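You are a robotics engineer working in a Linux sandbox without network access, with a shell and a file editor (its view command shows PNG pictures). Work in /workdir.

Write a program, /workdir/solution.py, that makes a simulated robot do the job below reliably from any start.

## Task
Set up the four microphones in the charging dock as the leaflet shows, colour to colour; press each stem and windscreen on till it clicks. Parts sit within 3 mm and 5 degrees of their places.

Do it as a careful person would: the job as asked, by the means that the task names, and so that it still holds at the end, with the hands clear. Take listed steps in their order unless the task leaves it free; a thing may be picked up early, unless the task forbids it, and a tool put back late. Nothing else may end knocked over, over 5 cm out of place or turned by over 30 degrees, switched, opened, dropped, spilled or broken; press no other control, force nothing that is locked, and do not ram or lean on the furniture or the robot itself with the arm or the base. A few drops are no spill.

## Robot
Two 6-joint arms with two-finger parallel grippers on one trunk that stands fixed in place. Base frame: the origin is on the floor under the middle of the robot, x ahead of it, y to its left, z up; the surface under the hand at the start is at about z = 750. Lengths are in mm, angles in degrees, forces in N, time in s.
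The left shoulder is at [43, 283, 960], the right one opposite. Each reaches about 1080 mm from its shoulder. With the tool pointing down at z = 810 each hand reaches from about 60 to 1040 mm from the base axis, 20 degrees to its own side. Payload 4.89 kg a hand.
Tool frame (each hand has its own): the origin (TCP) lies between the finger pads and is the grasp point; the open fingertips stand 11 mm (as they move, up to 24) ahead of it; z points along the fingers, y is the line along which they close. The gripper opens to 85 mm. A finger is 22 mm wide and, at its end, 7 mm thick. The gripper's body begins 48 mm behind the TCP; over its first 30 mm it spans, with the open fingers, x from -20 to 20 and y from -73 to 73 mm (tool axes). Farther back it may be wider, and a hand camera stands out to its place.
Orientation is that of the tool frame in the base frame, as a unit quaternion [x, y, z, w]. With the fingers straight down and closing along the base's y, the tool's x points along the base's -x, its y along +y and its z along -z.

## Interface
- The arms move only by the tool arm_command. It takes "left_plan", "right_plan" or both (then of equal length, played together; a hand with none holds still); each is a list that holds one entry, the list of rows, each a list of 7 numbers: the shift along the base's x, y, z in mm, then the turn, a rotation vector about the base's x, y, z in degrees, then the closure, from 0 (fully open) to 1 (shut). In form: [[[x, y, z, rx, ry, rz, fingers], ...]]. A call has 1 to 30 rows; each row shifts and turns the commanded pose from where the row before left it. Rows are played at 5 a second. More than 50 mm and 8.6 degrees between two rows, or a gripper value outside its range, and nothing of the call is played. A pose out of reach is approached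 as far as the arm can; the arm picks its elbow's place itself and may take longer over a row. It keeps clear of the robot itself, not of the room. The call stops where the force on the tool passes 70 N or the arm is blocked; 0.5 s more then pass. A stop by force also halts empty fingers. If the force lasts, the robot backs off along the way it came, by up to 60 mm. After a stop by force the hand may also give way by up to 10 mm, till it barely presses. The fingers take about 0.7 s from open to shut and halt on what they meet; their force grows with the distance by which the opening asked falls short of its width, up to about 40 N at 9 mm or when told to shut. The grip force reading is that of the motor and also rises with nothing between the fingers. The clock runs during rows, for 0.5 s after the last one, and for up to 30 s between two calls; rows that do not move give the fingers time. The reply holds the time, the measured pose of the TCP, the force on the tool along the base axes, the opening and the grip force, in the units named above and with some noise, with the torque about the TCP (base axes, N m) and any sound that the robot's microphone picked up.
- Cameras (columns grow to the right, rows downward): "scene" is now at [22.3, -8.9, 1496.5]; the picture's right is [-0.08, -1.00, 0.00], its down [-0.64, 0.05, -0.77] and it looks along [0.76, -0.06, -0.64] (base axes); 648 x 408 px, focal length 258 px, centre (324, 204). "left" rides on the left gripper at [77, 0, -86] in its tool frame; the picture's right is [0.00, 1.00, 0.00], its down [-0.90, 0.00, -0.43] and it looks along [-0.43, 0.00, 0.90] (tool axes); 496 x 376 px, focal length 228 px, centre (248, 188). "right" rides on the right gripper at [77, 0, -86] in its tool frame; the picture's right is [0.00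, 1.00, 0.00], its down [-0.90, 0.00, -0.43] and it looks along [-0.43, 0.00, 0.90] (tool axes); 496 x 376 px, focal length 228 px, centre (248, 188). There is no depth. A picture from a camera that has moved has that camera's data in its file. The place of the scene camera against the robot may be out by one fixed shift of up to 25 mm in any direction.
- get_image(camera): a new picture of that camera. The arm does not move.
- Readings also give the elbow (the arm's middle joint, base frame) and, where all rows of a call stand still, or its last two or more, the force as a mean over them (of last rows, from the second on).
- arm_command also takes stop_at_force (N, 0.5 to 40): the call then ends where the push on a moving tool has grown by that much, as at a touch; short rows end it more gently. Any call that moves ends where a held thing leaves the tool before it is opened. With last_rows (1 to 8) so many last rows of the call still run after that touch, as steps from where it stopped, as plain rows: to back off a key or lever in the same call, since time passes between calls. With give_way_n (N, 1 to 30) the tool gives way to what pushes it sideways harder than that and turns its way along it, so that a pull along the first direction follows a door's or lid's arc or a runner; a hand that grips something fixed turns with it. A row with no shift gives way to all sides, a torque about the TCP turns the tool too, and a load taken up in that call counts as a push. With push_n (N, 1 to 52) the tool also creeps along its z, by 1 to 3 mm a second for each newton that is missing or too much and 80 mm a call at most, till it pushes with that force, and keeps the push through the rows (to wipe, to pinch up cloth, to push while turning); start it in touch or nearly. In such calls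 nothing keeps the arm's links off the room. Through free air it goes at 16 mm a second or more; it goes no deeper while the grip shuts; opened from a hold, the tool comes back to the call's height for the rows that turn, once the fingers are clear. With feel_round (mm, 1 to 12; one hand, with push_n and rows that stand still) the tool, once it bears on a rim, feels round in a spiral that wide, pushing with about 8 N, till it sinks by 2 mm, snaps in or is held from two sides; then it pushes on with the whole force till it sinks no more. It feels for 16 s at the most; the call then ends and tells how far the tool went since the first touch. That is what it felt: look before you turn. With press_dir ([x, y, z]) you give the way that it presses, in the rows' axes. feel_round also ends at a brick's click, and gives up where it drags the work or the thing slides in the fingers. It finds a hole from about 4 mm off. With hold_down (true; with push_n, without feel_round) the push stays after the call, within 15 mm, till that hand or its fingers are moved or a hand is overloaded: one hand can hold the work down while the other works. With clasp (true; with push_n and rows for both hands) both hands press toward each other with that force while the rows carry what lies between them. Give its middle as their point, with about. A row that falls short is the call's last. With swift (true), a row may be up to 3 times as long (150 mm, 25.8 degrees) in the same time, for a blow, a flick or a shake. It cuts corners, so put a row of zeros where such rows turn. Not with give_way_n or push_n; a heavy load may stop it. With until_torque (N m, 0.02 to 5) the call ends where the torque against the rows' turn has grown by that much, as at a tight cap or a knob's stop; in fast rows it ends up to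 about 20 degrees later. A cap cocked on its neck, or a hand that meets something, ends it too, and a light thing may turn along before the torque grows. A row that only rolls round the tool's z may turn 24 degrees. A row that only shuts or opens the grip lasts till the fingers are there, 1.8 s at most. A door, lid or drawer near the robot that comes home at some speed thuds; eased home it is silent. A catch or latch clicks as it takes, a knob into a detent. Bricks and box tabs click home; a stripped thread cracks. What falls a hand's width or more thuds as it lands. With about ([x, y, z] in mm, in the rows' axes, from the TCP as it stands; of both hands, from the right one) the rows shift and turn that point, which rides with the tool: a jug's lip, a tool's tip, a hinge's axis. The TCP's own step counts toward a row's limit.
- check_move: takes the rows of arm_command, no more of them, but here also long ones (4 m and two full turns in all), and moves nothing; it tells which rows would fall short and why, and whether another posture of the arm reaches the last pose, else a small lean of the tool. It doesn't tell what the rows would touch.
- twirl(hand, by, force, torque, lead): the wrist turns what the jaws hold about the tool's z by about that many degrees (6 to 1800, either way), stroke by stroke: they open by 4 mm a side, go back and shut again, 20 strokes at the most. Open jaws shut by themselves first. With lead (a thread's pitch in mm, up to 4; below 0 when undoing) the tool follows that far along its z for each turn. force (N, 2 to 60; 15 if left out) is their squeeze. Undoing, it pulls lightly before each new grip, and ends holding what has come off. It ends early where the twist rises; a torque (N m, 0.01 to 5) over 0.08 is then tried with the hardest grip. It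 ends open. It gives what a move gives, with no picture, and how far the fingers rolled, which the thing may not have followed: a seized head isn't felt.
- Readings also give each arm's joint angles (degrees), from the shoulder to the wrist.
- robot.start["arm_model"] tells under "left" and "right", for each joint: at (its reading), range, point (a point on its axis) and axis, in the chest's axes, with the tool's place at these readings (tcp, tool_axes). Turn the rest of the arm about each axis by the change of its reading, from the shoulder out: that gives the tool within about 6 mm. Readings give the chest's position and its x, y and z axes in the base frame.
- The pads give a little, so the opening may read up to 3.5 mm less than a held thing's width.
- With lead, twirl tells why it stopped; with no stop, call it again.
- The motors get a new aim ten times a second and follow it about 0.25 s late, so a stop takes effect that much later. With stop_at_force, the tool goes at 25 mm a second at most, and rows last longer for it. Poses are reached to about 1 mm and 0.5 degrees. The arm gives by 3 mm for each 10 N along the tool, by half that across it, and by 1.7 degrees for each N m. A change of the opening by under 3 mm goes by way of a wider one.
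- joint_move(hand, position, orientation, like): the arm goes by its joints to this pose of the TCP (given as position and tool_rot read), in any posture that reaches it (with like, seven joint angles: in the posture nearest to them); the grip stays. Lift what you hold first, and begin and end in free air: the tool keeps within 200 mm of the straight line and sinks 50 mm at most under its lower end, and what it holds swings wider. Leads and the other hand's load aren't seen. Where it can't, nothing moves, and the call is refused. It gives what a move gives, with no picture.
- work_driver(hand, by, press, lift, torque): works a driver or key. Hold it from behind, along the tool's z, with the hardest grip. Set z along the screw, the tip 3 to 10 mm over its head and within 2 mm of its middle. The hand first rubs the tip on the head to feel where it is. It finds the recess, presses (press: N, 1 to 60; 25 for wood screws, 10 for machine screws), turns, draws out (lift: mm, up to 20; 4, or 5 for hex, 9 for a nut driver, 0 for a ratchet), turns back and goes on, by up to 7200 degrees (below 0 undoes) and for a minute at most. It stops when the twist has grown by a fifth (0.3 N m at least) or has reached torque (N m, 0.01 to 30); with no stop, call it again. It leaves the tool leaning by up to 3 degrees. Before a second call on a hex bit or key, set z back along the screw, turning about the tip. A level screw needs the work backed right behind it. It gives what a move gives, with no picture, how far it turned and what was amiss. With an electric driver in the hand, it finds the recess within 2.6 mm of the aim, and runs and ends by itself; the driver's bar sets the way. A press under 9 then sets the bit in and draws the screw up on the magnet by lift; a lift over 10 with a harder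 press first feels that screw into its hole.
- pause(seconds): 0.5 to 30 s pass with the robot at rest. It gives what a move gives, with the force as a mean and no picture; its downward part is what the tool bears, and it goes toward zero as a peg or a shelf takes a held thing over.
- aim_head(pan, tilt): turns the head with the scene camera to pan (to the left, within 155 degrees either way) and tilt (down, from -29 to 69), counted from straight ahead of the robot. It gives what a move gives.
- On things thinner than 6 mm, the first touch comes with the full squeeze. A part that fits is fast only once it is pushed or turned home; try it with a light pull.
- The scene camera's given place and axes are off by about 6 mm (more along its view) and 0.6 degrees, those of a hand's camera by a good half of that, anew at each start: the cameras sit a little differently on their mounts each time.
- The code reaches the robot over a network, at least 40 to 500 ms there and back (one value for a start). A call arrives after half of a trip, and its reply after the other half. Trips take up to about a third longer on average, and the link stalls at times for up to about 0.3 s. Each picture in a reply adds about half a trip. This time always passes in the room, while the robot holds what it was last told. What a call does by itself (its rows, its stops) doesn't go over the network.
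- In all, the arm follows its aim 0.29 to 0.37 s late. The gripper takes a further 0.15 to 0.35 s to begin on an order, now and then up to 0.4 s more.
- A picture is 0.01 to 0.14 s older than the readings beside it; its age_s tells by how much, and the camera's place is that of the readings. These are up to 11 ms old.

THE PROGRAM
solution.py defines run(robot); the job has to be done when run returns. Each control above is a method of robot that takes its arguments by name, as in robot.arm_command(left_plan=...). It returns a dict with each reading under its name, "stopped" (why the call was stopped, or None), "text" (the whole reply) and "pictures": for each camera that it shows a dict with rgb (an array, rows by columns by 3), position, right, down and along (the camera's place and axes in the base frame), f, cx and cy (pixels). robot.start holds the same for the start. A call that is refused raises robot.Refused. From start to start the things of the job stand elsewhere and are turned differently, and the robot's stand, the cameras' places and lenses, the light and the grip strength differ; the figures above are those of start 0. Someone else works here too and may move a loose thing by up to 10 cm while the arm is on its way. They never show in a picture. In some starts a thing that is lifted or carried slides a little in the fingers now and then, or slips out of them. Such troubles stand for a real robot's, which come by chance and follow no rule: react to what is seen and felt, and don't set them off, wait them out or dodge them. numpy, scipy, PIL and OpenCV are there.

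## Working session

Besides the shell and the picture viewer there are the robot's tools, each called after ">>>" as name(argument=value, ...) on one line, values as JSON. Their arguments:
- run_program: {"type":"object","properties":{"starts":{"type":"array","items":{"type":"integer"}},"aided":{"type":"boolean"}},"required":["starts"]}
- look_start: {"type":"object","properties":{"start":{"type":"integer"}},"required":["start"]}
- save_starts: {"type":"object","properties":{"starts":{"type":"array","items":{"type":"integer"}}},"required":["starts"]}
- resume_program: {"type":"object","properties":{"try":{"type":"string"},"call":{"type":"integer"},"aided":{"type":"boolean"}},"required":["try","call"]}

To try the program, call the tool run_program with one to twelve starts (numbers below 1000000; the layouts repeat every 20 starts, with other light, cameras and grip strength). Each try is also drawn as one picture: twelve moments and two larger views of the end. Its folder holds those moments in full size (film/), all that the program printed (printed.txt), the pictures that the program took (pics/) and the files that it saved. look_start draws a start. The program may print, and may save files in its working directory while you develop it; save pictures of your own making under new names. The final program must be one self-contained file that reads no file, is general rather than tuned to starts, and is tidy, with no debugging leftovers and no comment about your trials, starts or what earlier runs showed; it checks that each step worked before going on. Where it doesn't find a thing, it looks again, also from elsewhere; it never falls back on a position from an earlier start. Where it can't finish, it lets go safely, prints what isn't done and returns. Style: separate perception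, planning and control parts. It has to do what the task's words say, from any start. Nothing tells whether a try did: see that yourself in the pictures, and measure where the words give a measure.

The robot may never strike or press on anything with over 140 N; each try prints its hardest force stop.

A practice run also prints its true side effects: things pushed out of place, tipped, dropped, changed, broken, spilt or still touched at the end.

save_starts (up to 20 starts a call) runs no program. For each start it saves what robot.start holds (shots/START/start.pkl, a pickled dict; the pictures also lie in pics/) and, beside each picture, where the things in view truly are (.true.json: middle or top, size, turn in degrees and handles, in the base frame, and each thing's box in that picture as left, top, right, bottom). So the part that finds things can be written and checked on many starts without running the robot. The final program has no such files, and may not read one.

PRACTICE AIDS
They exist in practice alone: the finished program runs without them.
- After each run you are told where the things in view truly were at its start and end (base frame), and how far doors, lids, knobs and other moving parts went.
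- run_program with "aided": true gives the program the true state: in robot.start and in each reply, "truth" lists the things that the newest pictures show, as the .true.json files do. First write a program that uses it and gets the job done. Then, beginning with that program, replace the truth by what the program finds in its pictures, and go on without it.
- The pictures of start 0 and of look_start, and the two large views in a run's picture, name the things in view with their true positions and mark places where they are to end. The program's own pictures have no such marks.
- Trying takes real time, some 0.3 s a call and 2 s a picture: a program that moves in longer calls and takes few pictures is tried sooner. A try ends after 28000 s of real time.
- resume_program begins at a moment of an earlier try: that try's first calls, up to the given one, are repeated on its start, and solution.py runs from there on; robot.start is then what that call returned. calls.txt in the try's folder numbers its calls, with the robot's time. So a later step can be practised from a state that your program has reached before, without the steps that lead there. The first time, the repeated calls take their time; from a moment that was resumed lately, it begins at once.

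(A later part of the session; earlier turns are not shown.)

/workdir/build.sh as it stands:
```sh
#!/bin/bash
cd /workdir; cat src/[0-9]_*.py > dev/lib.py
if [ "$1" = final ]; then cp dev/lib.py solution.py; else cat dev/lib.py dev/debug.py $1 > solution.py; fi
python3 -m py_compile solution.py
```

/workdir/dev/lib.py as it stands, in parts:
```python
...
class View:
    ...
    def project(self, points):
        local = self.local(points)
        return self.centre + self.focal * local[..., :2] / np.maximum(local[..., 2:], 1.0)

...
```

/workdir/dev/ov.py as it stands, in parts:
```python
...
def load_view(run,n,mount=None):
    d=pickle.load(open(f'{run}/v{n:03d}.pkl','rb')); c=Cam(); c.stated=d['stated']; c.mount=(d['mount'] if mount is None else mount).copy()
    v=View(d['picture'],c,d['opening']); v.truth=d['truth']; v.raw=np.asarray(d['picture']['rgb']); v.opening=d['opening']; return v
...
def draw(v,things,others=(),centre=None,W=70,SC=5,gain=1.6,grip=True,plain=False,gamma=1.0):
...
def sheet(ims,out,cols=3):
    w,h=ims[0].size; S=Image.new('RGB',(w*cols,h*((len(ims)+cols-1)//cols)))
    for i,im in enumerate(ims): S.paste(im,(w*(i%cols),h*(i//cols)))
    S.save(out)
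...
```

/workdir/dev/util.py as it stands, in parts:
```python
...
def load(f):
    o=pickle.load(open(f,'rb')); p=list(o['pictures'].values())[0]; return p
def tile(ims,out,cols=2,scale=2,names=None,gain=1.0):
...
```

```bash
cd /workdir; cat src/3_control.py src/4_job.py dev/debug.py
```

```text
# =============================================================== control

ROW_SHIFT, ROW_TURN, ROWS_PER_CALL = 40.0, 7.5, 30
FULL_OPENING = 85.0


class Trouble(Exception):
    """A step did not work."""


class Hand:
    """One arm with its gripper and camera."""

    def __init__(self, robot, name):
        self.robot, self.name = robot, name
        self.arm = Arm(name, robot.start)
        self.closure = 0.0
        self.sounds = []
        self.read(robot.start)
        self.camera = Camera(robot.start["pictures"][name], self.pose)

    def read(self, reply):
        self.pose = pose_of(reply[f"{self.name}_position"])
        self.pose[:3, :3] = Rotation.from_quat(reply[f"{self.name}_tool_rot"]).as_matrix()
        self.opening = reply[f"{self.name}_grip_width"]
        self.force = np.array(reply[f"{self.name}_force"])
        self.stopped = reply["stopped"]

    def play(self, rows, **options):
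        """Play rows of shift and turn; False if they were cut short."""
        rows = [[*map(float, row), float(self.closure)] for row in rows]
        for first in range(0, len(rows), ROWS_PER_CALL):
            plan = {f"{self.name}_plan": [rows[first:first + ROWS_PER_CALL]]}
            self.read(self.robot.arm_command(**plan, **options))
            if self.stopped:
                return False
        return True

    def follow(self, waypoints, pace=1.0, rest=1, **options):
        """Go through the waypoints, easing off at each."""
        tools = [self.pose]
        for goal in waypoints:
            start = tools[-1]
            count = max(distance(start, goal) / ROW_SHIFT, turn_needed(start, goal) / ROW_TURN) / pace
            steps = np.ones(max(1, int(np.ceil(count - 0.5))))
            if count > 0.5:
                steps = np.concatenate([[0.4], steps, [0.4]])
            tools += list(between(start, goal, np.cumsum(steps) / steps.sum()))
        rows = [[*(b - a)[:3, 3], *Rotation.from_matrix(b[:3, :3] @ a[:3, :3].T).as_rotvec(degrees=True)]
                for a, b in zip(tools, tools[1:])]
        return self.play(rows + [np.zeros(6)] * rest, **options)

    def shift(self, shift, step=ROW_SHIFT, rest=0, **options):
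        count = max(1, int(np.ceil(np.linalg.norm(shift) / step)))
        return self.play([[*np.divide(shift, count), 0, 0, 0]] * count + [np.zeros(6)] * rest, **options)

    def trim(self, point, goal, tolerance=0.35, tries=5):
        """Bring a point of the tool frame over the goal; the joints stick a little, so it takes tries."""
        for _ in range(tries):
            error = goal - apply(self.pose, point)
            if np.linalg.norm(error[:2]) < tolerance and abs(error[2]) < 1.2:
                break
            if not self.shift(0.8 * error, rest=1):
                break

    def aim_fingers(self, opening):
        """Set the opening that the next rows ask for."""
        self.closure = float(np.clip(1 - opening / FULL_OPENING, 0, 1))

    def move_fingers(self, opening):
        self.aim_fingers(opening)
        self.play([np.zeros(6)] * 3)

    def look(self):
        picture = self.robot.get_image(camera=self.name)["pictures"][self.name]
        view = View(picture, self.camera, self.opening)
        self.pose = view.tool
        return view


# =================================================================== job

class Job:
    def __init__(self, robot):
        self.hands = {name: Hand(robot, name) for name in HANDS}
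        self.arms = {name: hand.arm for name, hand in self.hands.items()}
        self.scene = Scene()
        self.surveyed = False

    def checker(self, hand, load=None, without=()):
        obstacles = self.scene.obstacles(without, self.surveyed)
        return Checker(hand.arm, obstacles, max(hand.opening, FULL_OPENING * (1 - hand.closure)), load)

    def go(self, hand, goal, load=None, without=(), pace=1.0):
        way = route(self.checker(hand, load, without), hand.pose, goal)
        if way is None:
            raise Trouble(f"no clear way for the {hand.name} hand")
        if not hand.follow(way, pace, rest=2) or distance(hand.pose, goal) > 8:
            raise Trouble(f"the {hand.name} hand was held up: {hand.stopped}")

    def park(self, hand):
        goal = tool_pose((480, hand.arm.side * 480, self.scene.table + 340))
        if distance(hand.pose, goal) > 20:
            self.go(hand, goal)

    def use(self, name):
        self.park(self.hands[HANDS[1 - HANDS.index(name)]])
        return self.hands[name]

    def look_at(self, hand, target, yaw, lean, ranges):
        tool = viewpoint(self.checker(hand), hand.camera, np.array(target), yaw, lean, ranges)
        if tool is None:
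            return []
        self.go(hand, tool)
        return [hand.look()]

    def calibrate(self, hand, views):
        dock = self.scene.dock
        s = hand.arm.side
        for yaw, lean in ((0, 0), (-80 * s, 20), (60 * s, -10), (0, 35), (-30*s, -15)):
            views += self.look_at(hand, apply(dock.pose, (-30, 40 * s, 0)), yaw, lean, (310, 340, 380, 430))
        result = fit(dock, views, doubt=(30, 30, 15, 0.05, 0.05, 10), reaches=(12,) + WIDE, calibrate=True)
        dock.pose = result.pose
        return views

    def standing(self, kind, colour, views):
        scene = self.scene
        foot = scene.table + TRAY_HEIGHT + (2 if kind == "stem" else 0)
        level = {"base": BASE_HEIGHT, "stem": 31, "windscreen": 20}[kind]
        best = None
        for view in views:
            for patch in view.patches(colour):
                middle, long, short, yaw = footprint(view, patch, foot + level)
                if kind == "base" and not (70 < long < 105 and 35 < short < 65): continue
                if kind == "stem" and not (8 < short < 24 and long < 70): continue
                if kind == "windscreen" and not (18 < short < 40 and long < 70): continue
                if np.linalg.norm(middle - scene.dock.pose[:2, 3]) > 450: continue
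                for turn in ((yaw, yaw + 180) if kind == "base" else (0,)):
                    thing = Thing(kind, colour, pose_of([*middle, foot], turn))
                    result = fit(thing, views, doubt=(30, 30, 0.5, 0.1, 0.1, 20 if kind == "base" else 0.01), reaches=WIDE)
                    if result.good(0.5) and (best is None or result.support > best[0]):
                        best = result.support, thing.at(result.pose)
        if best is None:
            raise Trouble(f"no {colour} {kind}")
        print(best[1], round(best[0], 2), best[1].pose[:3, 3].round(1))
        return best[1]

    def survey(self):
        scene = self.scene
        right = self.use("right")
        self.go(right, tool_pose((650, -80, 1100)))
        view = right.look()
        scene.dock, scene.colours = find_dock(view)
        views = self.calibrate(right, [view])
        views = self.look_at(right, apply(scene.dock.pose, (0, -235, 30)), 0, 0, (300, 340))
        scene.parts += [self.standing("base", colour, views) for colour in COLOURS]
        left = self.use("left")
        self.calibrate(left, [])
        views = self.look_at(left, apply(scene.dock.pose, (0, 240, 20)), -90, 0, (310, 340, 380))
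        views += self.look_at(left, apply(scene.dock.pose, (0, 260, 20)), 0, 0, (310, 340, 380))
        scene.parts += [self.standing(kind, colour, views) for kind in ("stem", "windscreen") for colour in COLOURS]
        stems = np.array(sorted((p.pose[:2, 3] for p in scene.parts if p.kind == "stem"), key=lambda p: p[0]))
        along = stems[-1] - stems[0]
        tray = pose_of([*stems.mean(0), scene.table + TRAY_HEIGHT], np.degrees(np.arctan2(along[1], along[0])))
        scene.fixtures += [obstacle(tray, (0, 47, -10), (145, 62, 10)), obstacle(tray, (0, 0, 8), (145, 14, 9)), obstacle(tray, (0, 87, 4), (145, 22, 4))]
        for index, colour in enumerate(scene.colours[::-1]):
            thing = Thing("battery", colour, tray @ pose_of(((index - 1.5) * TRAY_PITCH, 87, 0)))
            result = fit(thing, views, scene.parts, doubt=(2, 2, 0.3, 0.1, 0.1, 1))
            print(thing, thing.pose[:3, 3].round(1), result.pose[:3, 3].round(1), result.support)
            scene.parts.append(thing)
        self.surveyed = True

    def mount(self, kind, colour):
        scene, how = self.scene, HANDLING[kind]
        part = scene.part(kind, colour)
        grasp = choose_grasp(scene, self.arms, part, scene.seat(kind, colour))
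        print('=====', part, grasp)
        hand = self.use(grasp.hand)
        grip = grip_on(kind, grasp.pick_yaw, grasp.lean)
        hand.aim_fingers(how.opening)
        self.go(hand, raised(part.pose @ grip, 42))
        view = hand.look()
        result = fit(part, [view], scene.parts, doubt=(3, 3, 0.3, 0.3 if kind == 'stem' else 0.1, 0.3 if kind == 'stem' else 0.1, 0.01 if how.round else 3))
        part.pose = result.pose
        goal = part.pose @ grip
        hand.follow([raised(goal, 22)])
        hand.trim((0, 0, 0), raised(goal, 22)[:3, 3], 0.5)
        hand.shift((0, 0, goal[2, 3] - hand.pose[2, 3]), step=5, rest=1, stop_at_force=8)
        held = inverse(hand.pose) @ part.pose
        hand.move_fingers(0)
        hand.shift((0, 0, 18), step=6)
        hand.shift((0, 0, how.lift - 18), step=20)
        seat = scene.seat(kind, colour)
        spin = pose_of(yaw=grasp.place_yaw - grasp.pick_yaw)
        self.go(hand, raised(seat @ spin @ inverse(held), how.depth + HOVER), (kind, held), [part], pace=0.7)
        view = hand.look()
        part.pose = view.tool @ held
        frame = view.tool @ pose_of((0, 0, 12))
        result = fit(part, [view], scene.parts, doubt=(0.3, 1, 0.3, 0.2, 0.1, 0.01 if how.round else 0.2), frame=frame)
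        part.pose = result.pose
        print('in hand change', (inverse(view.tool) @ part.pose - held)[:3, 3].round(2), angle_between(inverse(view.tool) @ part.pose, held).round(2))
        held = inverse(view.tool) @ part.pose
        carrier = scene.carrier(kind, colour)
        result = fit(carrier, [view], scene.parts, doubt=(2, 2, 0.2, 0.1, 0.1, 0.01 if carrier.kind == 'stem' else 0.1 if kind == 'base' else 2))
        carrier.pose = result.pose
        seat = scene.seat(kind, colour)
        entry = raised(seat @ spin, how.depth + 3)
        hand.follow([entry @ inverse(held)])
        hand.trim(held[:3, 3], entry[:3, 3])
        print('entry error', (apply(hand.pose, held[:3, 3]) - entry[:3, 3]).round(2))
        hand.shift((0, 0, -how.depth - 8), step=3, rest=2, stop_at_force=6)
        print('seat error', (apply(hand.pose, held[:3, 3]) - seat[:3, 3]).round(2))
        if how.round:
            for _ in range(1):
                hand.shift((0, 0, -4), rest=3)
                print('seat error', (apply(hand.pose, held[:3, 3]) - seat[:3, 3]).round(2))
        hand.move_fingers(how.opening)
        hand.shift((0, 0, 42), step=15, rest=1)
        part.pose = seat
        view = hand.look()
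        result = fit(part, [view], scene.parts, doubt=(3, 3, 3, 0.3, 0.3, 0.01 if how.round else 3))
        print('final', (result.pose - seat)[:3, 3].round(2))
        part.pose = raised(result.pose, seat[2, 3] - result.pose[2, 3])


def run(robot):
    job = Job(robot)
    job.survey()
    for kind in PIECES:
        for colour in job.scene.colours[::-1]:
            try:
                job.mount(kind, colour)
            except Exception as error:
                print('FAILED', kind, colour, repr(error))
    for hand in job.hands.values():
        job.park(hand)
    print('.\n' * 60)


# ---- development wrapper ----
import pickle as _pk, time as _tm
_run, _fit, _View = run, fit, View
_N = {'pic': 0, 'fit': 0, 'truth': None, 'call': 0}
class _Spy:
    def __init__(s, r): s.r = r; s.start = r.start; s.Refused = r.Refused
    def __getattr__(s, name):
        f = getattr(s.r, name)
        def g(**kw):
            o = f(**kw); _N['call'] += 1
            if o.get('truth'): _N['truth'] = o['truth']
            if name == 'get_image':
                _N['pic'] += 1; o['pictures'][kw['camera']]['n'] = _N['call']
                return o
            h = 'left' if 'left_plan' in kw else 'right'
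            h = kw.get('hand', h)
            rows = np.array(kw.get(h + '_plan', [[[0] * 7]])[0])
            extra = [l for l in o['text'].split('\n') if not l.startswith(('time', 'left_', 'right_', 'chest', 'head', 'left joints', 'right joints', 'stopped', 'heard'))]
            print(f"   [{_N['call']}] t{o.get('time')} {h[0]} {len(rows)}r d{rows[:, :3].sum(0).round(1)}", {k: v for k, v in kw.items() if 'plan' not in k} or '',
                  'at', o.get(h + '_position'), 'F', o.get(h + '_force'), 'w', o.get(h + '_grip_width'), o.get(h + '_grasp_force'), ('STOP ' + o['stopped'].split('; the commanded')[0].replace('the force on the tool changed by as much as was asked', 'touch')) if o['stopped'] else '', extra or '',
                  ('HEARD', o['heard']) if o.get('heard') else '')
            return o
        return g
class View(_View):
    def __init__(s, picture, camera, opening):
        super().__init__(picture, camera, opening)
        s.n = picture.get('n', 0); s.raw = picture['rgb']
        _pk.dump(dict(picture=picture, stated=camera.stated, mount=camera.mount, opening=opening, truth=_N['truth']), open(f'v{s.n:03d}.pkl', 'wb'))
def _near(thing, pose):
    if not _N['truth'] or thing.kind == 'dock': return ''
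    c = apply(pose, PART_BOXES[thing.kind][0])
    T = [t for t in _N['truth'] if thing.kind in t['name']]
    if not T: return ''
    t = min(T, key=lambda t: np.linalg.norm(c - t['centre']))
    return f"truth {t['centre']} yaw {t['yaw']} tilt {t['tilt']} err {(c - t['centre']).round(1)}"
def fit(thing, views, others=(), **kw):
    r = _fit(thing, views, others, **kw)
    if r.support > 0.45 or len(others):
        print(f"   fit {thing} v{[v.n for v in views]} s{r.support:.2f} n{r.count} at {r.pose[:3, 3].round(1)} yaw {yaw_of(r.pose):.1f} tilt {tilt_of(r.pose):.1f} moved {(r.pose - thing.pose)[:3, 3].round(1)}", _near(thing, r.pose), 'pred', _near(thing, thing.pose).split('err')[-1])
    if kw.get('calibrate'):
        d = inverse(views[0].camera.stated) @ views[0].camera.mount
        print('   mount', d[:3, 3].round(2), Rotation.from_matrix(d[:3, :3]).as_rotvec(degrees=True).round(2), 'in tool', views[0].camera.mount[:3, 3].round(2))
    if len(others) or kw.get('calibrate'):
        _pk.dump(dict(kind=thing.kind, colour=thing.colour, start=thing.pose, pose=r.pose, views=[v.n for v in views], mount=views[0].camera.mount, kw=kw,
                  others=[(o.kind, o.colour, o.pose) for o in others if o.pieces is not thing.pieces]), open(f"f{views[-1].n:03d}_{thing.kind}_{thing.colour}.pkl", 'wb'))
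    return r
def run(robot):
    t = _tm.process_time()
    try:
        _run(_Spy(robot))
    finally:
        print('cpu', round(_tm.process_time() - t, 1))
```

```bash
cd /workdir; cat dev/ov.py dev/t_plan.py dev/track.py dev/util.py; ls runs/006_start7 | head -30; ls runs/006_start7/*/ | head -50; cat shots/0/pics/*scene.true.json | head -c 5000
```

```text
"""overlay of saved fits: ov.py run out name1 name2 ... ; options via env SC (scale), W (crop half size)"""
import sys,pickle,os,glob; sys.path.insert(0,'dev')
from lib import *
from PIL import Image, ImageDraw
class Cam: pass
def load_view(run,n,mount=None):
    d=pickle.load(open(f'{run}/v{n:03d}.pkl','rb')); c=Cam(); c.stated=d['stated']; c.mount=(d['mount'] if mount is None else mount).copy()
    v=View(d['picture'],c,d['opening']); v.truth=d['truth']; v.raw=np.asarray(d['picture']['rgb']); v.opening=d['opening']; return v
def mk(kind,colour,pose):
    return Thing(kind,colour,pose,dock_pieces(['red','blue','green','yellow']) if kind=='dock' else None)
def load_fit(run,name):
    f=pickle.load(open(f'{run}/{name}.pkl','rb'))
    f['vs']=[load_view(run,n,f['mount']) for n in f['views']]
    f['oth']=[mk(*o) for o in f['others']]; f['thing']=mk(f['kind'],f['colour'],f['pose']); return f
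def draw(v,things,others=(),centre=None,W=70,SC=5,gain=1.6,grip=True,plain=False,gamma=1.0):
    if centre is None: centre=v.project(apply(things[0].pose,np.mean([p.middle for p in things[0].pieces],0)))
    x0,y0=np.clip(np.round(centre-W),0,v.size-2*W).astype(int)
    a=(255*np.clip(v.raw[y0:y0+2*W,x0:x0+2*W]*float(gain)/255,0,1)**gamma).astype(np.uint8)
    im=Image.fromarray(a).resize((2*W*SC,2*W*SC),Image.BICUBIC); d=ImageDraw.Draw(im)
    if plain: return im
    def dot(p,c,r=0.8):
        x,y=(p-(x0,y0)+0.5)*SC; d.ellipse([x-r,y-r,x+r,y+r],fill=c)
    for t in things:
        m=match(v,t,[o for o in others if o.pieces is not t.pieces],2)
        px=v.project(apply(t.pose,m.points)); ms=m.misses(t.pose)
        for p,f,e in zip(px,m.found,ms): dot(p,(0,255,0) if f and abs(e)<0.9 else (255,0,255),1.1)
    if grip:
        for pc in v.gripper.pieces:
            pts,_=outline(v,pc,v.tool,3)
            if len(pts):
                for p in v.project(apply(v.tool,pts)): dot(p,(255,160,0))
    return im
def sheet(ims,out,cols=3):
    w,h=ims[0].size; S=Image.new('RGB',(w*cols,h*((len(ims)+cols-1)//cols)))
    for i,im in enumerate(ims): S.paste(im,(w*(i%cols),h*(i//cols)))
    S.save(out)
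if __name__=='__main__':
    run,out=sys.argv[1:3]; ims=[]; W=int(os.environ.get('W',70)); SC=int(os.environ.get('SC',4))
    for n in sys.argv[3:]:
        f=load_fit(run,n)
        if os.environ.get('P'): ims.append(draw(f['vs'][-1],[f['thing']],f['oth'],W=W,SC=SC,plain=True,gain=float(os.environ.get('G',1.6))))
        ims.append(draw(f['vs'][-1],[f['thing']],f['oth'],W=W,SC=SC,gain=float(os.environ.get('G',1.6))))
    sheet(ims,out,int(os.environ.get('C',3)))
import sys,pickle,json,time,glob; sys.path.insert(0,'dev')
from lib import *
def world(i):
    st=pickle.load(open(f'shots/{i}/start.pkl','rb')); th={}
    for f in glob.glob(f'shots/{i}/pics/*.true.json'):
        for t in json.load(open(f))['things']: th[(t['name'],tuple(t['centre']))]=t
    sc=Scene(); sc.colours=['red','blue','green','yellow']; sc.surveyed=True
    d={1:(806,-185),10:(756,-185),12:(806,-35),14:(806,-135),17:(806,115)}.get(i%20,(806,-85))
    sc.dock=Thing('dock',None,pose_of([*d,772]),dock_pieces(sc.colours))
    for kind,cols in dict(base='blue yellow red green',battery='yellow green blue red',stem='green red yellow blue',windscreen='yellow green blue red').items():
        L=[th[k] for k in sorted(th) if kind in k[0]]
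        for c,t in zip(cols.split(),L): sc.parts.append(Thing(kind,c,pose_of([*t['centre'][:2],t['foot_top_z'][0]],t['yaw']+90)))
    sc.place_trays()
    return st,sc
def describe(g,arms,p,seat,sc,depth):
    arm=arms[g.hand]; a=p.pose@g.pick; b=raised(seat@g.spin@g.pick,g.grip.short)
    ch=Checker(arm,sc.obstacles([p]),g.grip.hold.width,(p.kind,inverse(g.pick)))
    w=route(ch,raised(a,LIFT),raised(b,depth+HOVER-g.grip.short)); A=arm.coordinates(a); B=arm.coordinates(b)
    e=Checker(arm,sc.obstacles(),g.grip.hold.opening); w0=route(e,tool_pose((480,arm.side*480,1090)),raised(a,APPROACH))
    return f"{g.hand[0]}{-B[4]:.0f} h{g.grip.hold.height:.0f}w{g.grip.hold.width:.0f} {A[3]:.0f}>{B[3]:.0f} m{g.merit:.1f} r{len(w)}c{ch.gaps(w).min():.0f}"+(f" a{e.gaps(w0).min():.0f}" if w0 else ' NOAPPROACH')
if __name__=='__main__':
  for i in map(int,sys.argv[1:]):
    st,sc=world(i); arms={h:Arm(h,st) for h in HANDS}; t=time.time(); print(i,len(sc.trays))
    for kind in KINDS:
        out=[]; how=HANDLING[kind]
        for c in sc.colours[::-1]:
            p=sc.part(kind,c); seat=sc.seat(kind,c); g=plan_transfer(sc,arms,p,seat,how.depth)
            if g: out.append(c[0]+':'+describe(g,arms,p,seat,sc,how.depth))
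            else: out.append(c[0]+':'+('RELAY' if plan_relay(sc,arms,p,seat) else 'NONE'))
            p.pose=seat
        print('  ',kind[:4],' | '.join(out))
    print('   t',round(time.time()-t,1))
"""print changes in the truth over the pictures of a run"""
import sys,pickle,glob,numpy as np
for run in sys.argv[1:]:
    seen=set(); print(run)
    for f in sorted(glob.glob(run+'/v*.pkl')):
        d=pickle.load(open(f,'rb'))
        new=[t for t in d['truth'] or [] if not any(t['name']==s[0] and np.abs(np.subtract(t['centre'],s[1])).max()<=2 and abs(t['tilt']-s[2])<=2 for s in seen)]
        for t in new: seen.add((t['name'],tuple(t['centre']),t['tilt']))
        if new and len(new)<4: print('  ',f[-7:-4],[(t['name'].split()[1][:4],*map(int,t['centre']),int(t['yaw']),t['tilt']) for t in new])
import pickle, numpy as np, cv2
from PIL import Image, ImageDraw
def load(f):
    o=pickle.load(open(f,'rb')); p=list(o['pictures'].values())[0]; return p
def tile(ims,out,cols=2,scale=2,names=None,gain=1.0):
    ims=[Image.fromarray(np.clip(np.asarray(i)*gain,0,255).astype(np.uint8)) for i in ims]
    ims=[i.resize((int(i.width*scale),int(i.height*scale)),Image.BICUBIC) for i in ims]
    w=max(i.width for i in ims);h=max(i.height for i in ims)
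    W=Image.new('RGB',(cols*w,((len(ims)+cols-1)//cols)*h))
    for k,i in enumerate(ims):
        if names: ImageDraw.Draw(i).text((3,3),str(names[k]),fill=(255,255,0))
        W.paste(i,((k%cols)*w,(k//cols)*h))
    W.save(out)
def proj(p,X):
    d=np.asarray(X,float)-p['position']; z=d@p['along']
    return np.stack([p['cx']+p['f']*(d@p['right'])/z, p['cy']+p['f']*(d@p['down'])/z],-1)
def rect(p,c,size,z,s=4,yaw=0):
    a=np.radians(yaw); ex=np.array([np.cos(a),np.sin(a),0]); ey=np.array([-np.sin(a),np.cos(a),0])
    u=(np.arange(size[1]*s)+.5)/s-size[1]/2; v=(np.arange(size[0]*s)+.5)/s-size[0]/2
    X=np.array([c[0],c[1],z])-u[None,:,None]*ey-v[:,None,None]*ex
    q=(proj(p,X)-.5).astype(np.float32)
    return cv2.remap(p['rgb'],q[...,0],q[...,1],cv2.INTER_CUBIC)
calls.txt
f013_dock_None.pkl
f026_dock_None.pkl
f030_battery_blue.pkl
f030_battery_green.pkl
f030_battery_red.pkl
f030_battery_yellow.pkl
f033_base_yellow.pkl
f040_base_yellow.pkl
f040_dock_None.pkl
f050_base_yellow.pkl
f052_base_green.pkl
f064_base_green.pkl
f064_dock_None.pkl
f070_base_green.pkl
f072_base_blue.pkl
f079_base_blue.pkl
f079_dock_None.pkl
f089_base_blue.pkl
f091_base_red.pkl
f100_base_red.pkl
f100_dock_None.pkl
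f105_base_red.pkl
f107_battery_yellow.pkl
f115_base_yellow.pkl
f115_battery_yellow.pkl
f120_battery_yellow.pkl
f122_battery_green.pkl
f129_base_green.pkl
f129_battery_green.pkl
runs/006_start7/film/:
00_0s.png
01_26s.png
02_55s.png
03_92s.png
04_116s.png
05_152s.png
06_193s.png
07_246s.png
08_305s.png
09_422s.png
10_528s.png
11_620s.png

runs/006_start7/pics/:
000_left.json
000_left.png
000_right.json
000_right.png
000_scene.json
000_scene.png
004_right.json
004_right.png
006_right.json
006_right.png
009_right.json
009_right.png
012_right.json
012_right.png
014_right.json
014_right.png
017_right.json
017_right.png
019_right.json
019_right.png
023_left.json
023_left.png
026_left.json
026_left.png
029_left.json
029_left.png
031_left.json
031_left.png
034_left.json
034_left.png
036_left.json
036_left.png
039_left.json
039_left.png
043_right.json
{"time_s": 0.0, "things": [{"name": "microphone base", "centre": [824.0, -328.0, 787.0], "size": [50.0, 88.0, 34.0], "yaw": 3.0, "tilt": 0, "foot_top_z": [770.0, 804.0], "box": [378, 201, 398, 213]}, {"name": "battery pack", "centre": [675.0, 188.0, 790.0], "size": [36.0, 14.0, 40.0], "yaw": -84.0, "tilt": 0, "foot_top_z": [770.0, 810.0], "box": [249, 236, 261, 246]}, {"name": "microphone base", "centre": [669.0, -337.0, 787.0], "size": [50.0, 88.0, 34.0], "yaw": 3.0, "tilt": 0, "foot_top_z": [770.0, 804.0], "box": [385, 226, 413, 244]}, {"name": "battery pack", "centre": [753.0, 196.0, 790.0], "size": [36.0, 14.0, 40.0], "yaw": -84.0, "tilt": 0, "foot_top_z": [770.0, 810.0], "box": [250, 221, 261, 230]}, {"name": "microphone base", "centre": [902.0, -324.0, 787.0], "size": [50.0, 88.0, 34.0], "yaw": 3.0, "tilt": 0, "foot_top_z": [770.0, 804.0], "box": [368, 189, 387, 201]}, {"name": "battery pack", "centre": [830.0, 204.0, 790.0],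 "size": [36.0, 14.0, 40.0], "yaw": -84.0, "tilt": 0, "foot_top_z": [770.0, 810.0], "box": [251, 208, 261, 217]}, {"name": "microphone base", "centre": [746.0, -333.0, 787.0], "size": [50.0, 88.0, 34.0], "yaw": 3.0, "tilt": 0, "foot_top_z": [770.0, 804.0], "box": [381, 212, 405, 229]}, {"name": "battery pack", "centre": [908.0, 211.0, 790.0], "size": [36.0, 14.0, 40.0], "yaw": -84.0, "tilt": 0, "foot_top_z": [770.0, 810.0], "box": [251, 196, 261, 205]}, {"name": "gooseneck stem", "centre": [761.0, 109.0, 860.0], "size": [16.0, 16.0, 177.0], "yaw": -84.0, "tilt": 0, "foot_top_z": [772.0, 949.0], "box": [272, 190, 281, 225]}, {"name": "foam windscreen", "centre": [912.0, 165.0, 790.0], "size": [28.0, 28.0, 40.0], "yaw": -84.0, "tilt": 0, "foot_top_z": [770.0, 810.0], "box": [264, 195, 271, 205]}, {"name": "gooseneck stem", "centre": [916.0, 125.0, 860.0], "size": [16.0, 16.0, 177.0], "yaw": -84.0, "tilt": 0, "foot_top_z": [772.0, 949.0], "box": [271, 166, 279, 200]}, {"name": "foam windscreen", "centre": [835.0, 158.0, 790.0], "size": [28.0, 28.0, 40.0], "yaw": -84.0, "tilt": 0, "foot_top_z": [770.0, 810.0], "box": [264, 207, 271, 217]}, {"name": "gooseneck stem", "centre": [684.0, 102.0, 860.0], "size": [16.0, 16.0, 177.0], "yaw": -84.0, "tilt": 0, "foot_top_z": [772.0, 949.0], "box": [272, 204, 282, 240]}, {"name": "foam windscreen", "centre": [757.0, 150.0, 790.0], "size": [28.0, 28.0, 40.0], "yaw": -84.0, "tilt": 0, "foot_top_z": [770.0, 810.0], "box": [264, 220, 272, 230]}, {"name": "gooseneck stem", "centre": [839.0, 117.0, 860.0], "size": [16.0, 16.0, 177.0], "yaw": -84.0, "tilt": 0, "foot_top_z": [772.0, 949.0], "box": [271, 177, 280, 212]}, {"name": "foam windscreen", "centre": [680.0, 142.0, 790.0], "size": [28.0, 28.0, 40.0], "yaw": -84.0, "tilt": 0, "foot_top_z":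 [770.0, 810.0], "box": [264, 234, 272, 246]}]}
```

View /workdir/start0/pics/000_scene.png

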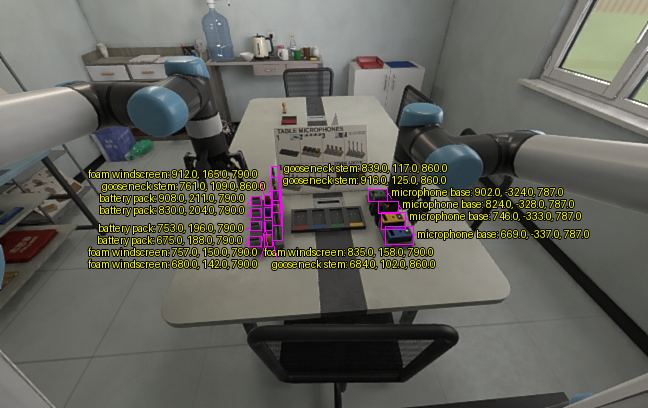

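```bash
cd /workdir; ./build.sh 2>&1 | tail -2; ls runs/006_start2/v*.pkl | head -20 | tr '\n' ' '; cat > dev/show.py <<'EOF'
"""show.py run out n1 n2 ... : tile saved views"""
import sys,pickle,os; sys.path.insert(0,'dev')
from util import *
run,out=sys.argv[1:3]; ns=list(map(int,sys.argv[3:]))
ims=[pickle.load(open(f'{run}/v{n:03d}.pkl','rb'))['picture']['rgb'] for n in ns]
tile(ims,out,int(os.environ.get('C',2)),float(os.environ.get('SC',1.5)),ns,float(os.environ.get('G',1.2)))
EOF
python3 dev/show.py runs/006_start2 /tmp/a.png 3 15 28 30 2>&1 | tail -1
```

```text
runs/006_start2/v003.pkl runs/006_start2/v005.pkl runs/006_start2/v007.pkl runs/006_start2/v009.pkl runs/006_start2/v011.pkl runs/006_start2/v013.pkl runs/006_start2/v015.pkl runs/006_start2/v018.pkl runs/006_start2/v020.pkl runs/006_start2/v022.pkl runs/006_start2/v024.pkl runs/006_start2/v026.pkl runs/006_start2/v028.pkl runs/006_start2/v030.pkl runs/006_start2/v033.pkl runs/006_start2/v043.pkl runs/006_start2/v053.pkl runs/006_start2/v055.pkl runs/006_start2/v065.pkl runs/006_start2/v071.pkl 
```

View /tmp/a.png

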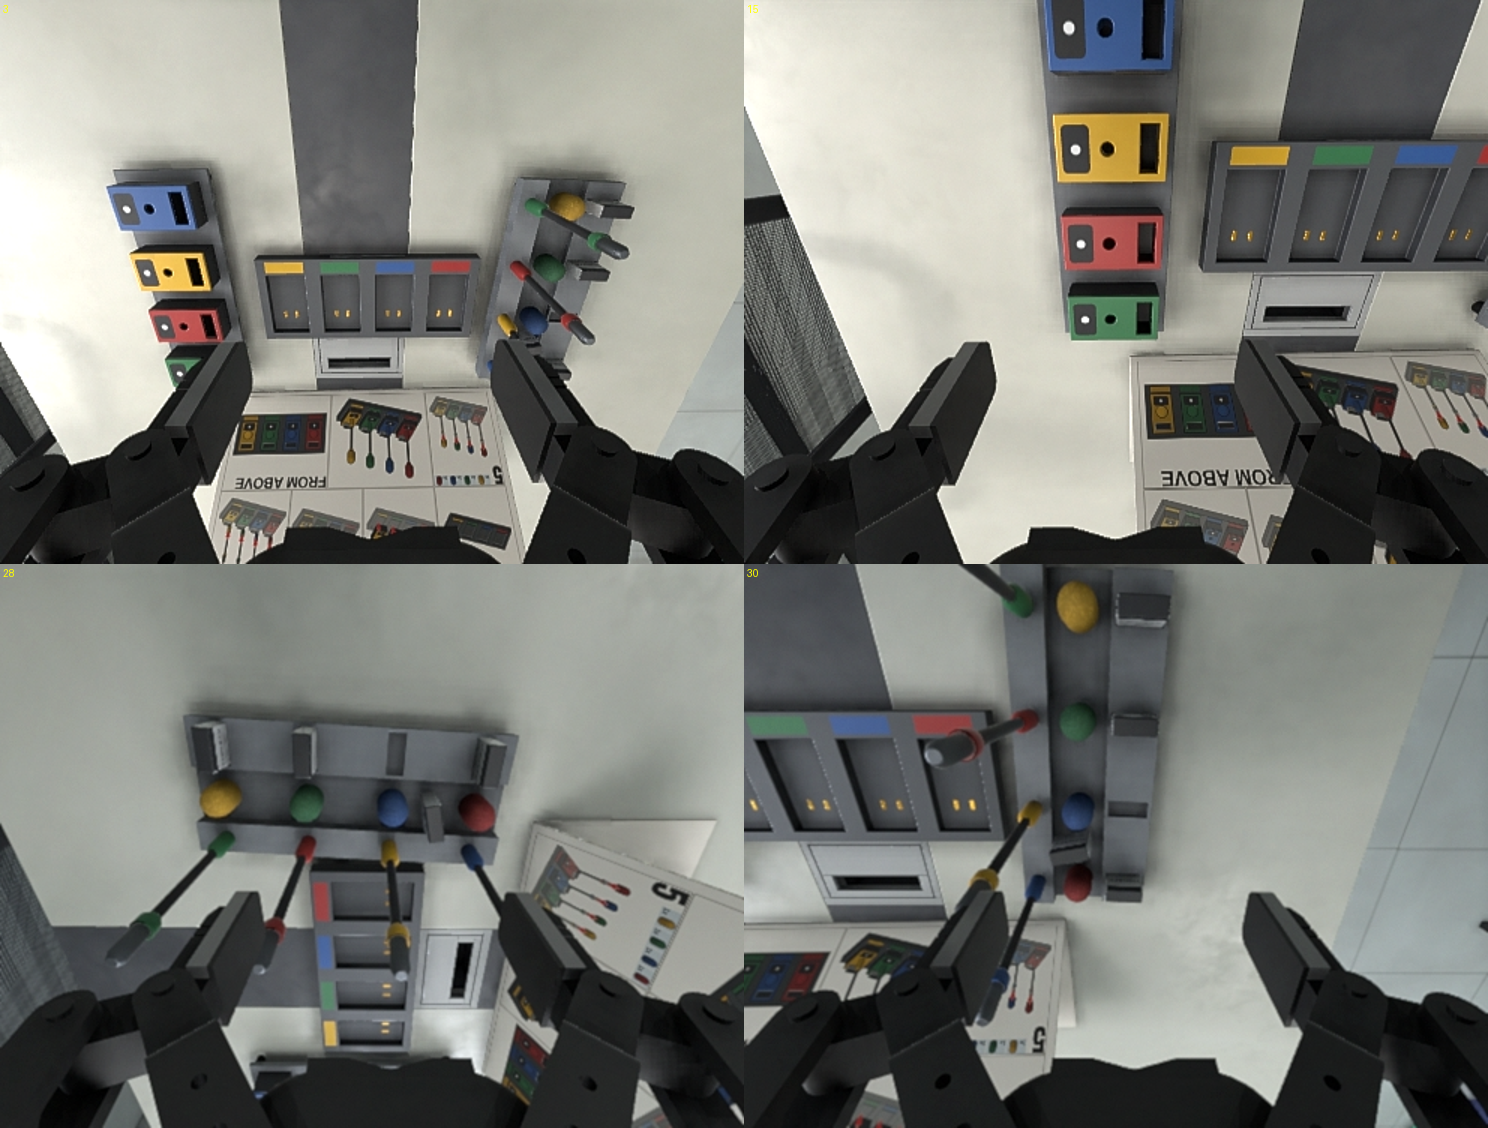

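```bash
cd /workdir; cat > /tmp/b.py <<'EOF'
import sys; sys.path.insert(0,'dev')
from ov import *
import glob
ims=[]
for run,ns in (('runs/006_start2',[28,30]),('runs/006_start4',None),('runs/006_start6',None),('runs/006_start7',None),('runs/005_start0','last')):
    fs=sorted(glob.glob(run+'/v*.pkl')); N=[int(f[-7:-4]) for f in fs]
    if ns is None: ns=N[12:14]
    if ns=='last': ns=N[38:60:5]
    for n in ns:
        v=load_view(run,n)
        T=[t for t in v.truth if 'battery' in t['name']]
        T=sorted(T,key=lambda t:(t['centre'][2]>780, np.linalg.norm(v.project(np.array(t['centre']))-v.centre)))
        for t in T[:2]:
            ims.append(draw(v,[],centre=v.project(np.array(t['centre'],float)),W=35,SC=4,plain=True,gain=1.4))
sheet(ims[:25],'/tmp/a.png',5)
EOF
python3 /tmp/b.py
```

```text
(no output)
```

View /tmp/a.png

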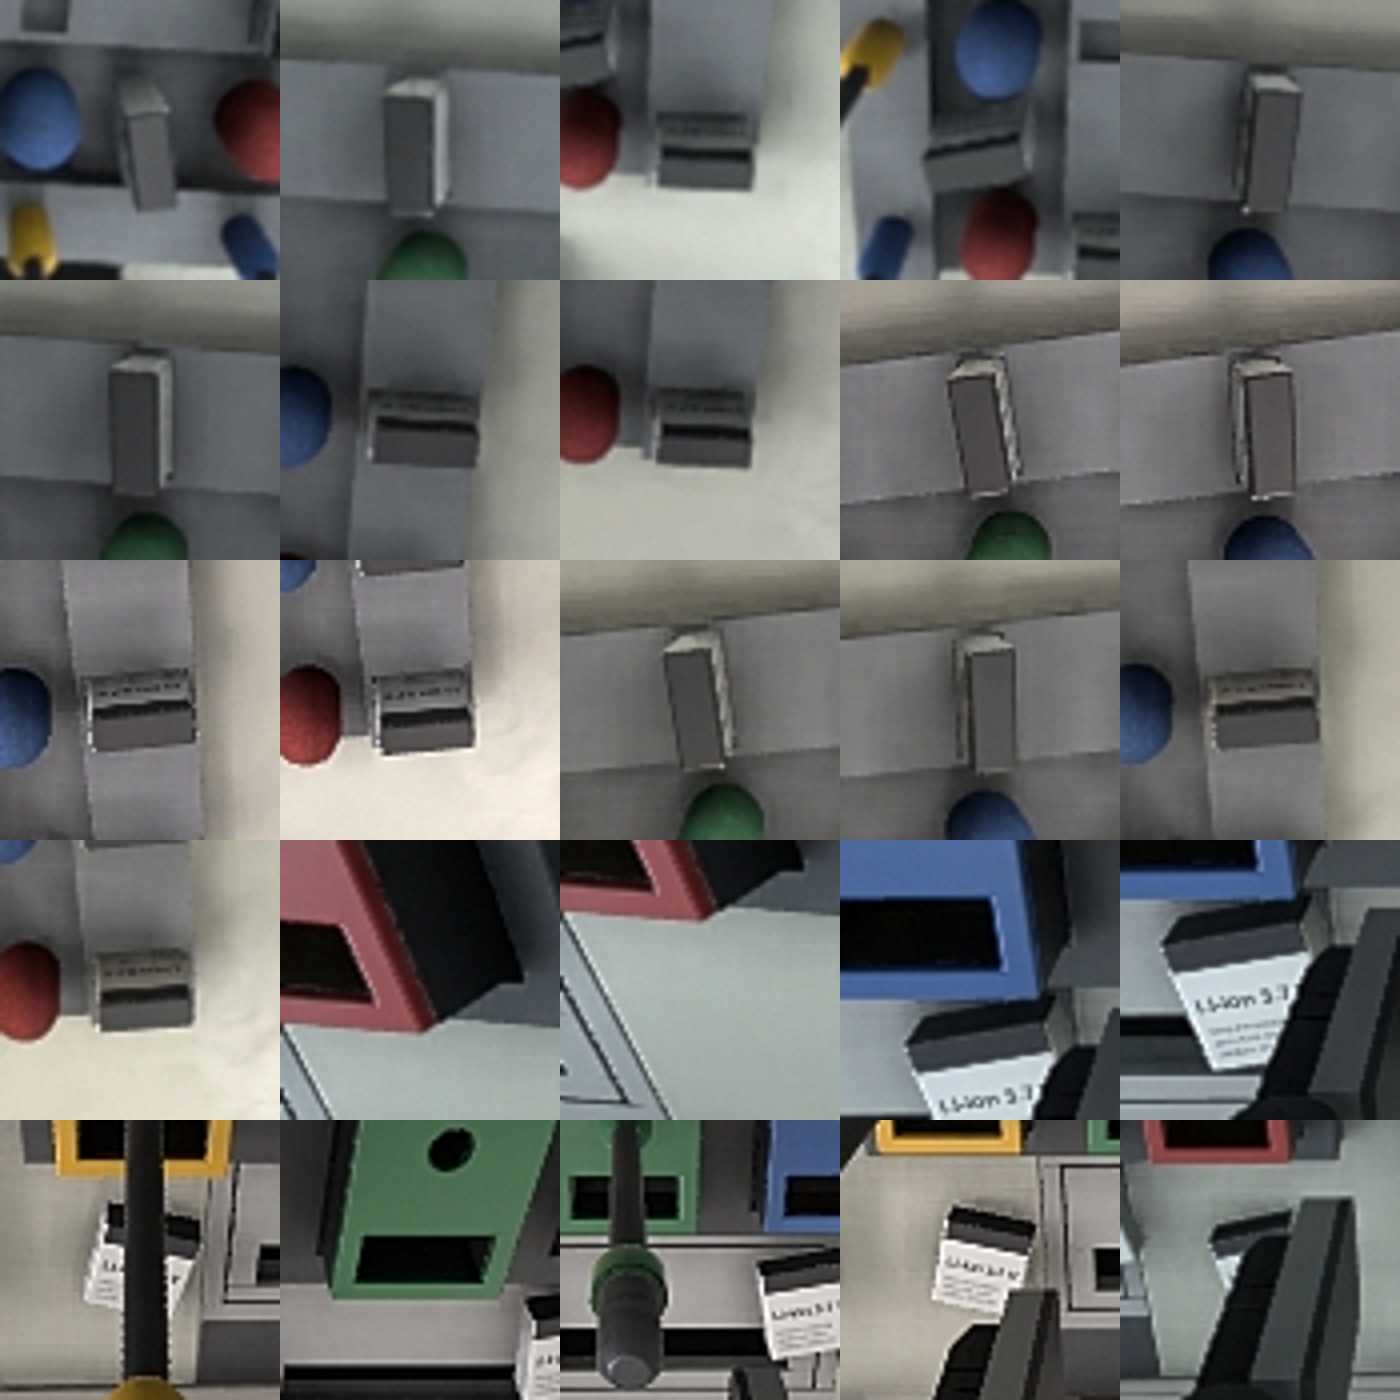

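```bash
cd /workdir; python3 -c "
import cv2,scipy,numpy; print(cv2.__version__,scipy.__version__,numpy.__version__, hasattr(cv2,'createLineSegmentDetector'))"
grep -h "^final\|^in hand\|^entry" runs/006_start7/printed.txt | paste - - - | head -20; grep "fit " runs/006_start7/printed.txt | awk '{print $2,$3,$4,$5,$6}' | tail -66 | paste - - - - ; grep -h STOP runs/006_start4/printed.txt | grep -v touch | cut -c1-400
```

```text
4.12.0 1.16.1 2.3.5 True
in hand change [-0.41  1.24  0.05] 0.16	entry error [ 0.37 -0.05 -0.1 ]	final [ 0.12  0.03 -0.19]
in hand change [0.81 1.01 0.2 ] 0.3	entry error [ 0.04 -0.3  -0.08]	final [ 0.54 -0.11  0.9 ]
in hand change [ 0.66 -0.38  0.13] 0.12	entry error [-0.6   0.39 -0.38]	final [-0.18  0.6   0.31]
in hand change [0.77 0.4  0.26] 0.19	entry error [-0.14  0.07  0.4 ]	final [-0.47  0.47  0.72]
in hand change [0.64 1.4  0.61] 0.08	entry error [ 0.16  0.3  -0.67]	final [1.39 0.19 0.82]
in hand change [0.43 0.64 0.72] 0.03	entry error [-0.67 -0.52  0.45]	final [ 1.12 -0.68  0.28]
in hand change [0.53 0.54 0.24] 0.08	entry error [-0.07 -0.33  0.52]	final [ 0.2  -0.3   1.84]
in hand change [ 0.05  0.32 -0.02] 0.07	entry error [ 0.09  0.14 -0.39]	final [ 1.17 -0.14  1.6 ]
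in hand change [ 0.57 -0.01  0.43] 0.02	entry error [-0.03 -0.25  0.15]	final [-0.61  0.14 -0.04]
in hand change [ 0.38 -0.12  0.16] 0.03	entry error [ 0.46  0.69 -0.29]	final [-0.6   0.4   2.49]
in hand change [ 0.43 -0.2   0.2 ] 0.02	entry error [ 0.08 -0.09 -0.38]	final [ 0.02 -0.22  1.5 ]
in hand change [0.25 0.02 0.1 ] 0.13	entry error [ 0.05  0.07 -0.62]	final [ 0.34 -0.56  1.51]
in hand change [0.16 0.03 0.46] 0.03	entry error [ 0.26 -0.75  0.57]	final [-0.16  0.06  0.71]
in hand change [0.75 0.53 0.74] 0.02	entry error [ 0.44 -0.25 -0.09]	final [-0.41  0.01  1.  ]
in hand change [-0.02 -0.02  0.  ] 0.01	entry error [ 0.29 -0.17  0.06]	final [ 0.76 -0.62  0.06]
in hand change [ 0.38 -1.01  0.3 ] 0.01	entry error [ 0.26  0.22 -0.8 ]	final [-0.11 -0.13  1.42]
blue battery v[28, 30] s0.90	red battery v[28, 30] s0.87	yellow base v[33] s1.00 n552	yellow base v[40] s1.00 n641
dock v[40] s0.95 n863 at	yellow base v[50] s1.00 n547	green base v[52] s1.00 n549	green base v[64] s0.91 n650
dock v[64] s1.00 n1117 at	green base v[70] s1.00 n551	blue base v[72] s1.00 n557	blue base v[79] s1.00 n646
dock v[79] s1.00 n1008 at	blue base v[89] s1.00 n552	red base v[91] s1.00 n548	red base v[100] s1.00 n650
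dock v[100] s1.00 n648 at	red base v[105] s1.00 n553	yellow battery v[107] s0.93 n190	yellow battery v[115] s0.90 n223
yellow base v[115] s1.00 n461	yellow battery v[120] s0.99 n143	green battery v[122] s0.79 n205	green battery v[129] s0.89 n235
green base v[129] s1.00 n510	green battery v[139] s0.97 n148	blue battery v[142] s0.85 n185	blue battery v[149] s0.92 n211
blue base v[149] s1.00 n442	blue battery v[159] s0.97 n138	red battery v[161] s0.85 n177	red battery v[169] s0.89 n205
red base v[169] s0.74 n424	red battery v[174] s0.98 n133	yellow stem v[177] s0.90 n185	yellow stem v[185] s0.75 n207
yellow base v[185] s0.92 n299	yellow stem v[196] s0.67 n192	green stem v[198] s0.70 n131	green stem v[209] s0.44 n120
green base v[209] s0.95 n256	green stem v[220] s0.27 n134	blue stem v[223] s0.87 n163	blue stem v[230] s0.37 n158
blue base v[230] s0.91 n273	blue stem v[236] s0.43 n167	red stem v[238] s1.00 n123	red stem v[245] s0.60 n113
red base v[245] s0.90 n241	red stem v[254] s0.61 n125	yellow windscreen v[257] s1.00 n106	yellow windscreen v[266] s0.71 n111
yellow stem v[266] s0.67 n115	yellow windscreen v[277] s0.98 n107	green windscreen v[279] s0.75 n108	green windscreen v[287] s0.50 n120
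green stem v[287] s0.46 n127	green windscreen v[298] s1.00 n111	blue windscreen v[301] s0.74 n99	blue windscreen v[311] s0.60 n88
blue stem v[311] s0.26 n122	blue windscreen v[318] s0.90 n101	red windscreen v[320] s0.98 n99	red windscreen v[332] s0.91 n85
red stem v[332] s0.61 n122	red windscreen v[339] s1.00 n102		
   [61] t122.9 r 25r d[-114.3  189.3  -34.3]  at [920.8, -311.9, 856.6] F [-0.4, 0.3, -0.5] w 0.0 17.4 STOP stopped in row 1 (right hand): the held thing left the tool  
```

```bash
cd /workdir; P=1 W=60 SC=3 C=4 python3 dev/ov.py runs/006_start7 /tmp/a.png f209_stem_green f220_stem_green f230_stem_blue f236_stem_blue f311_stem_blue f287_windscreen_green
```

```text
(no output)
```

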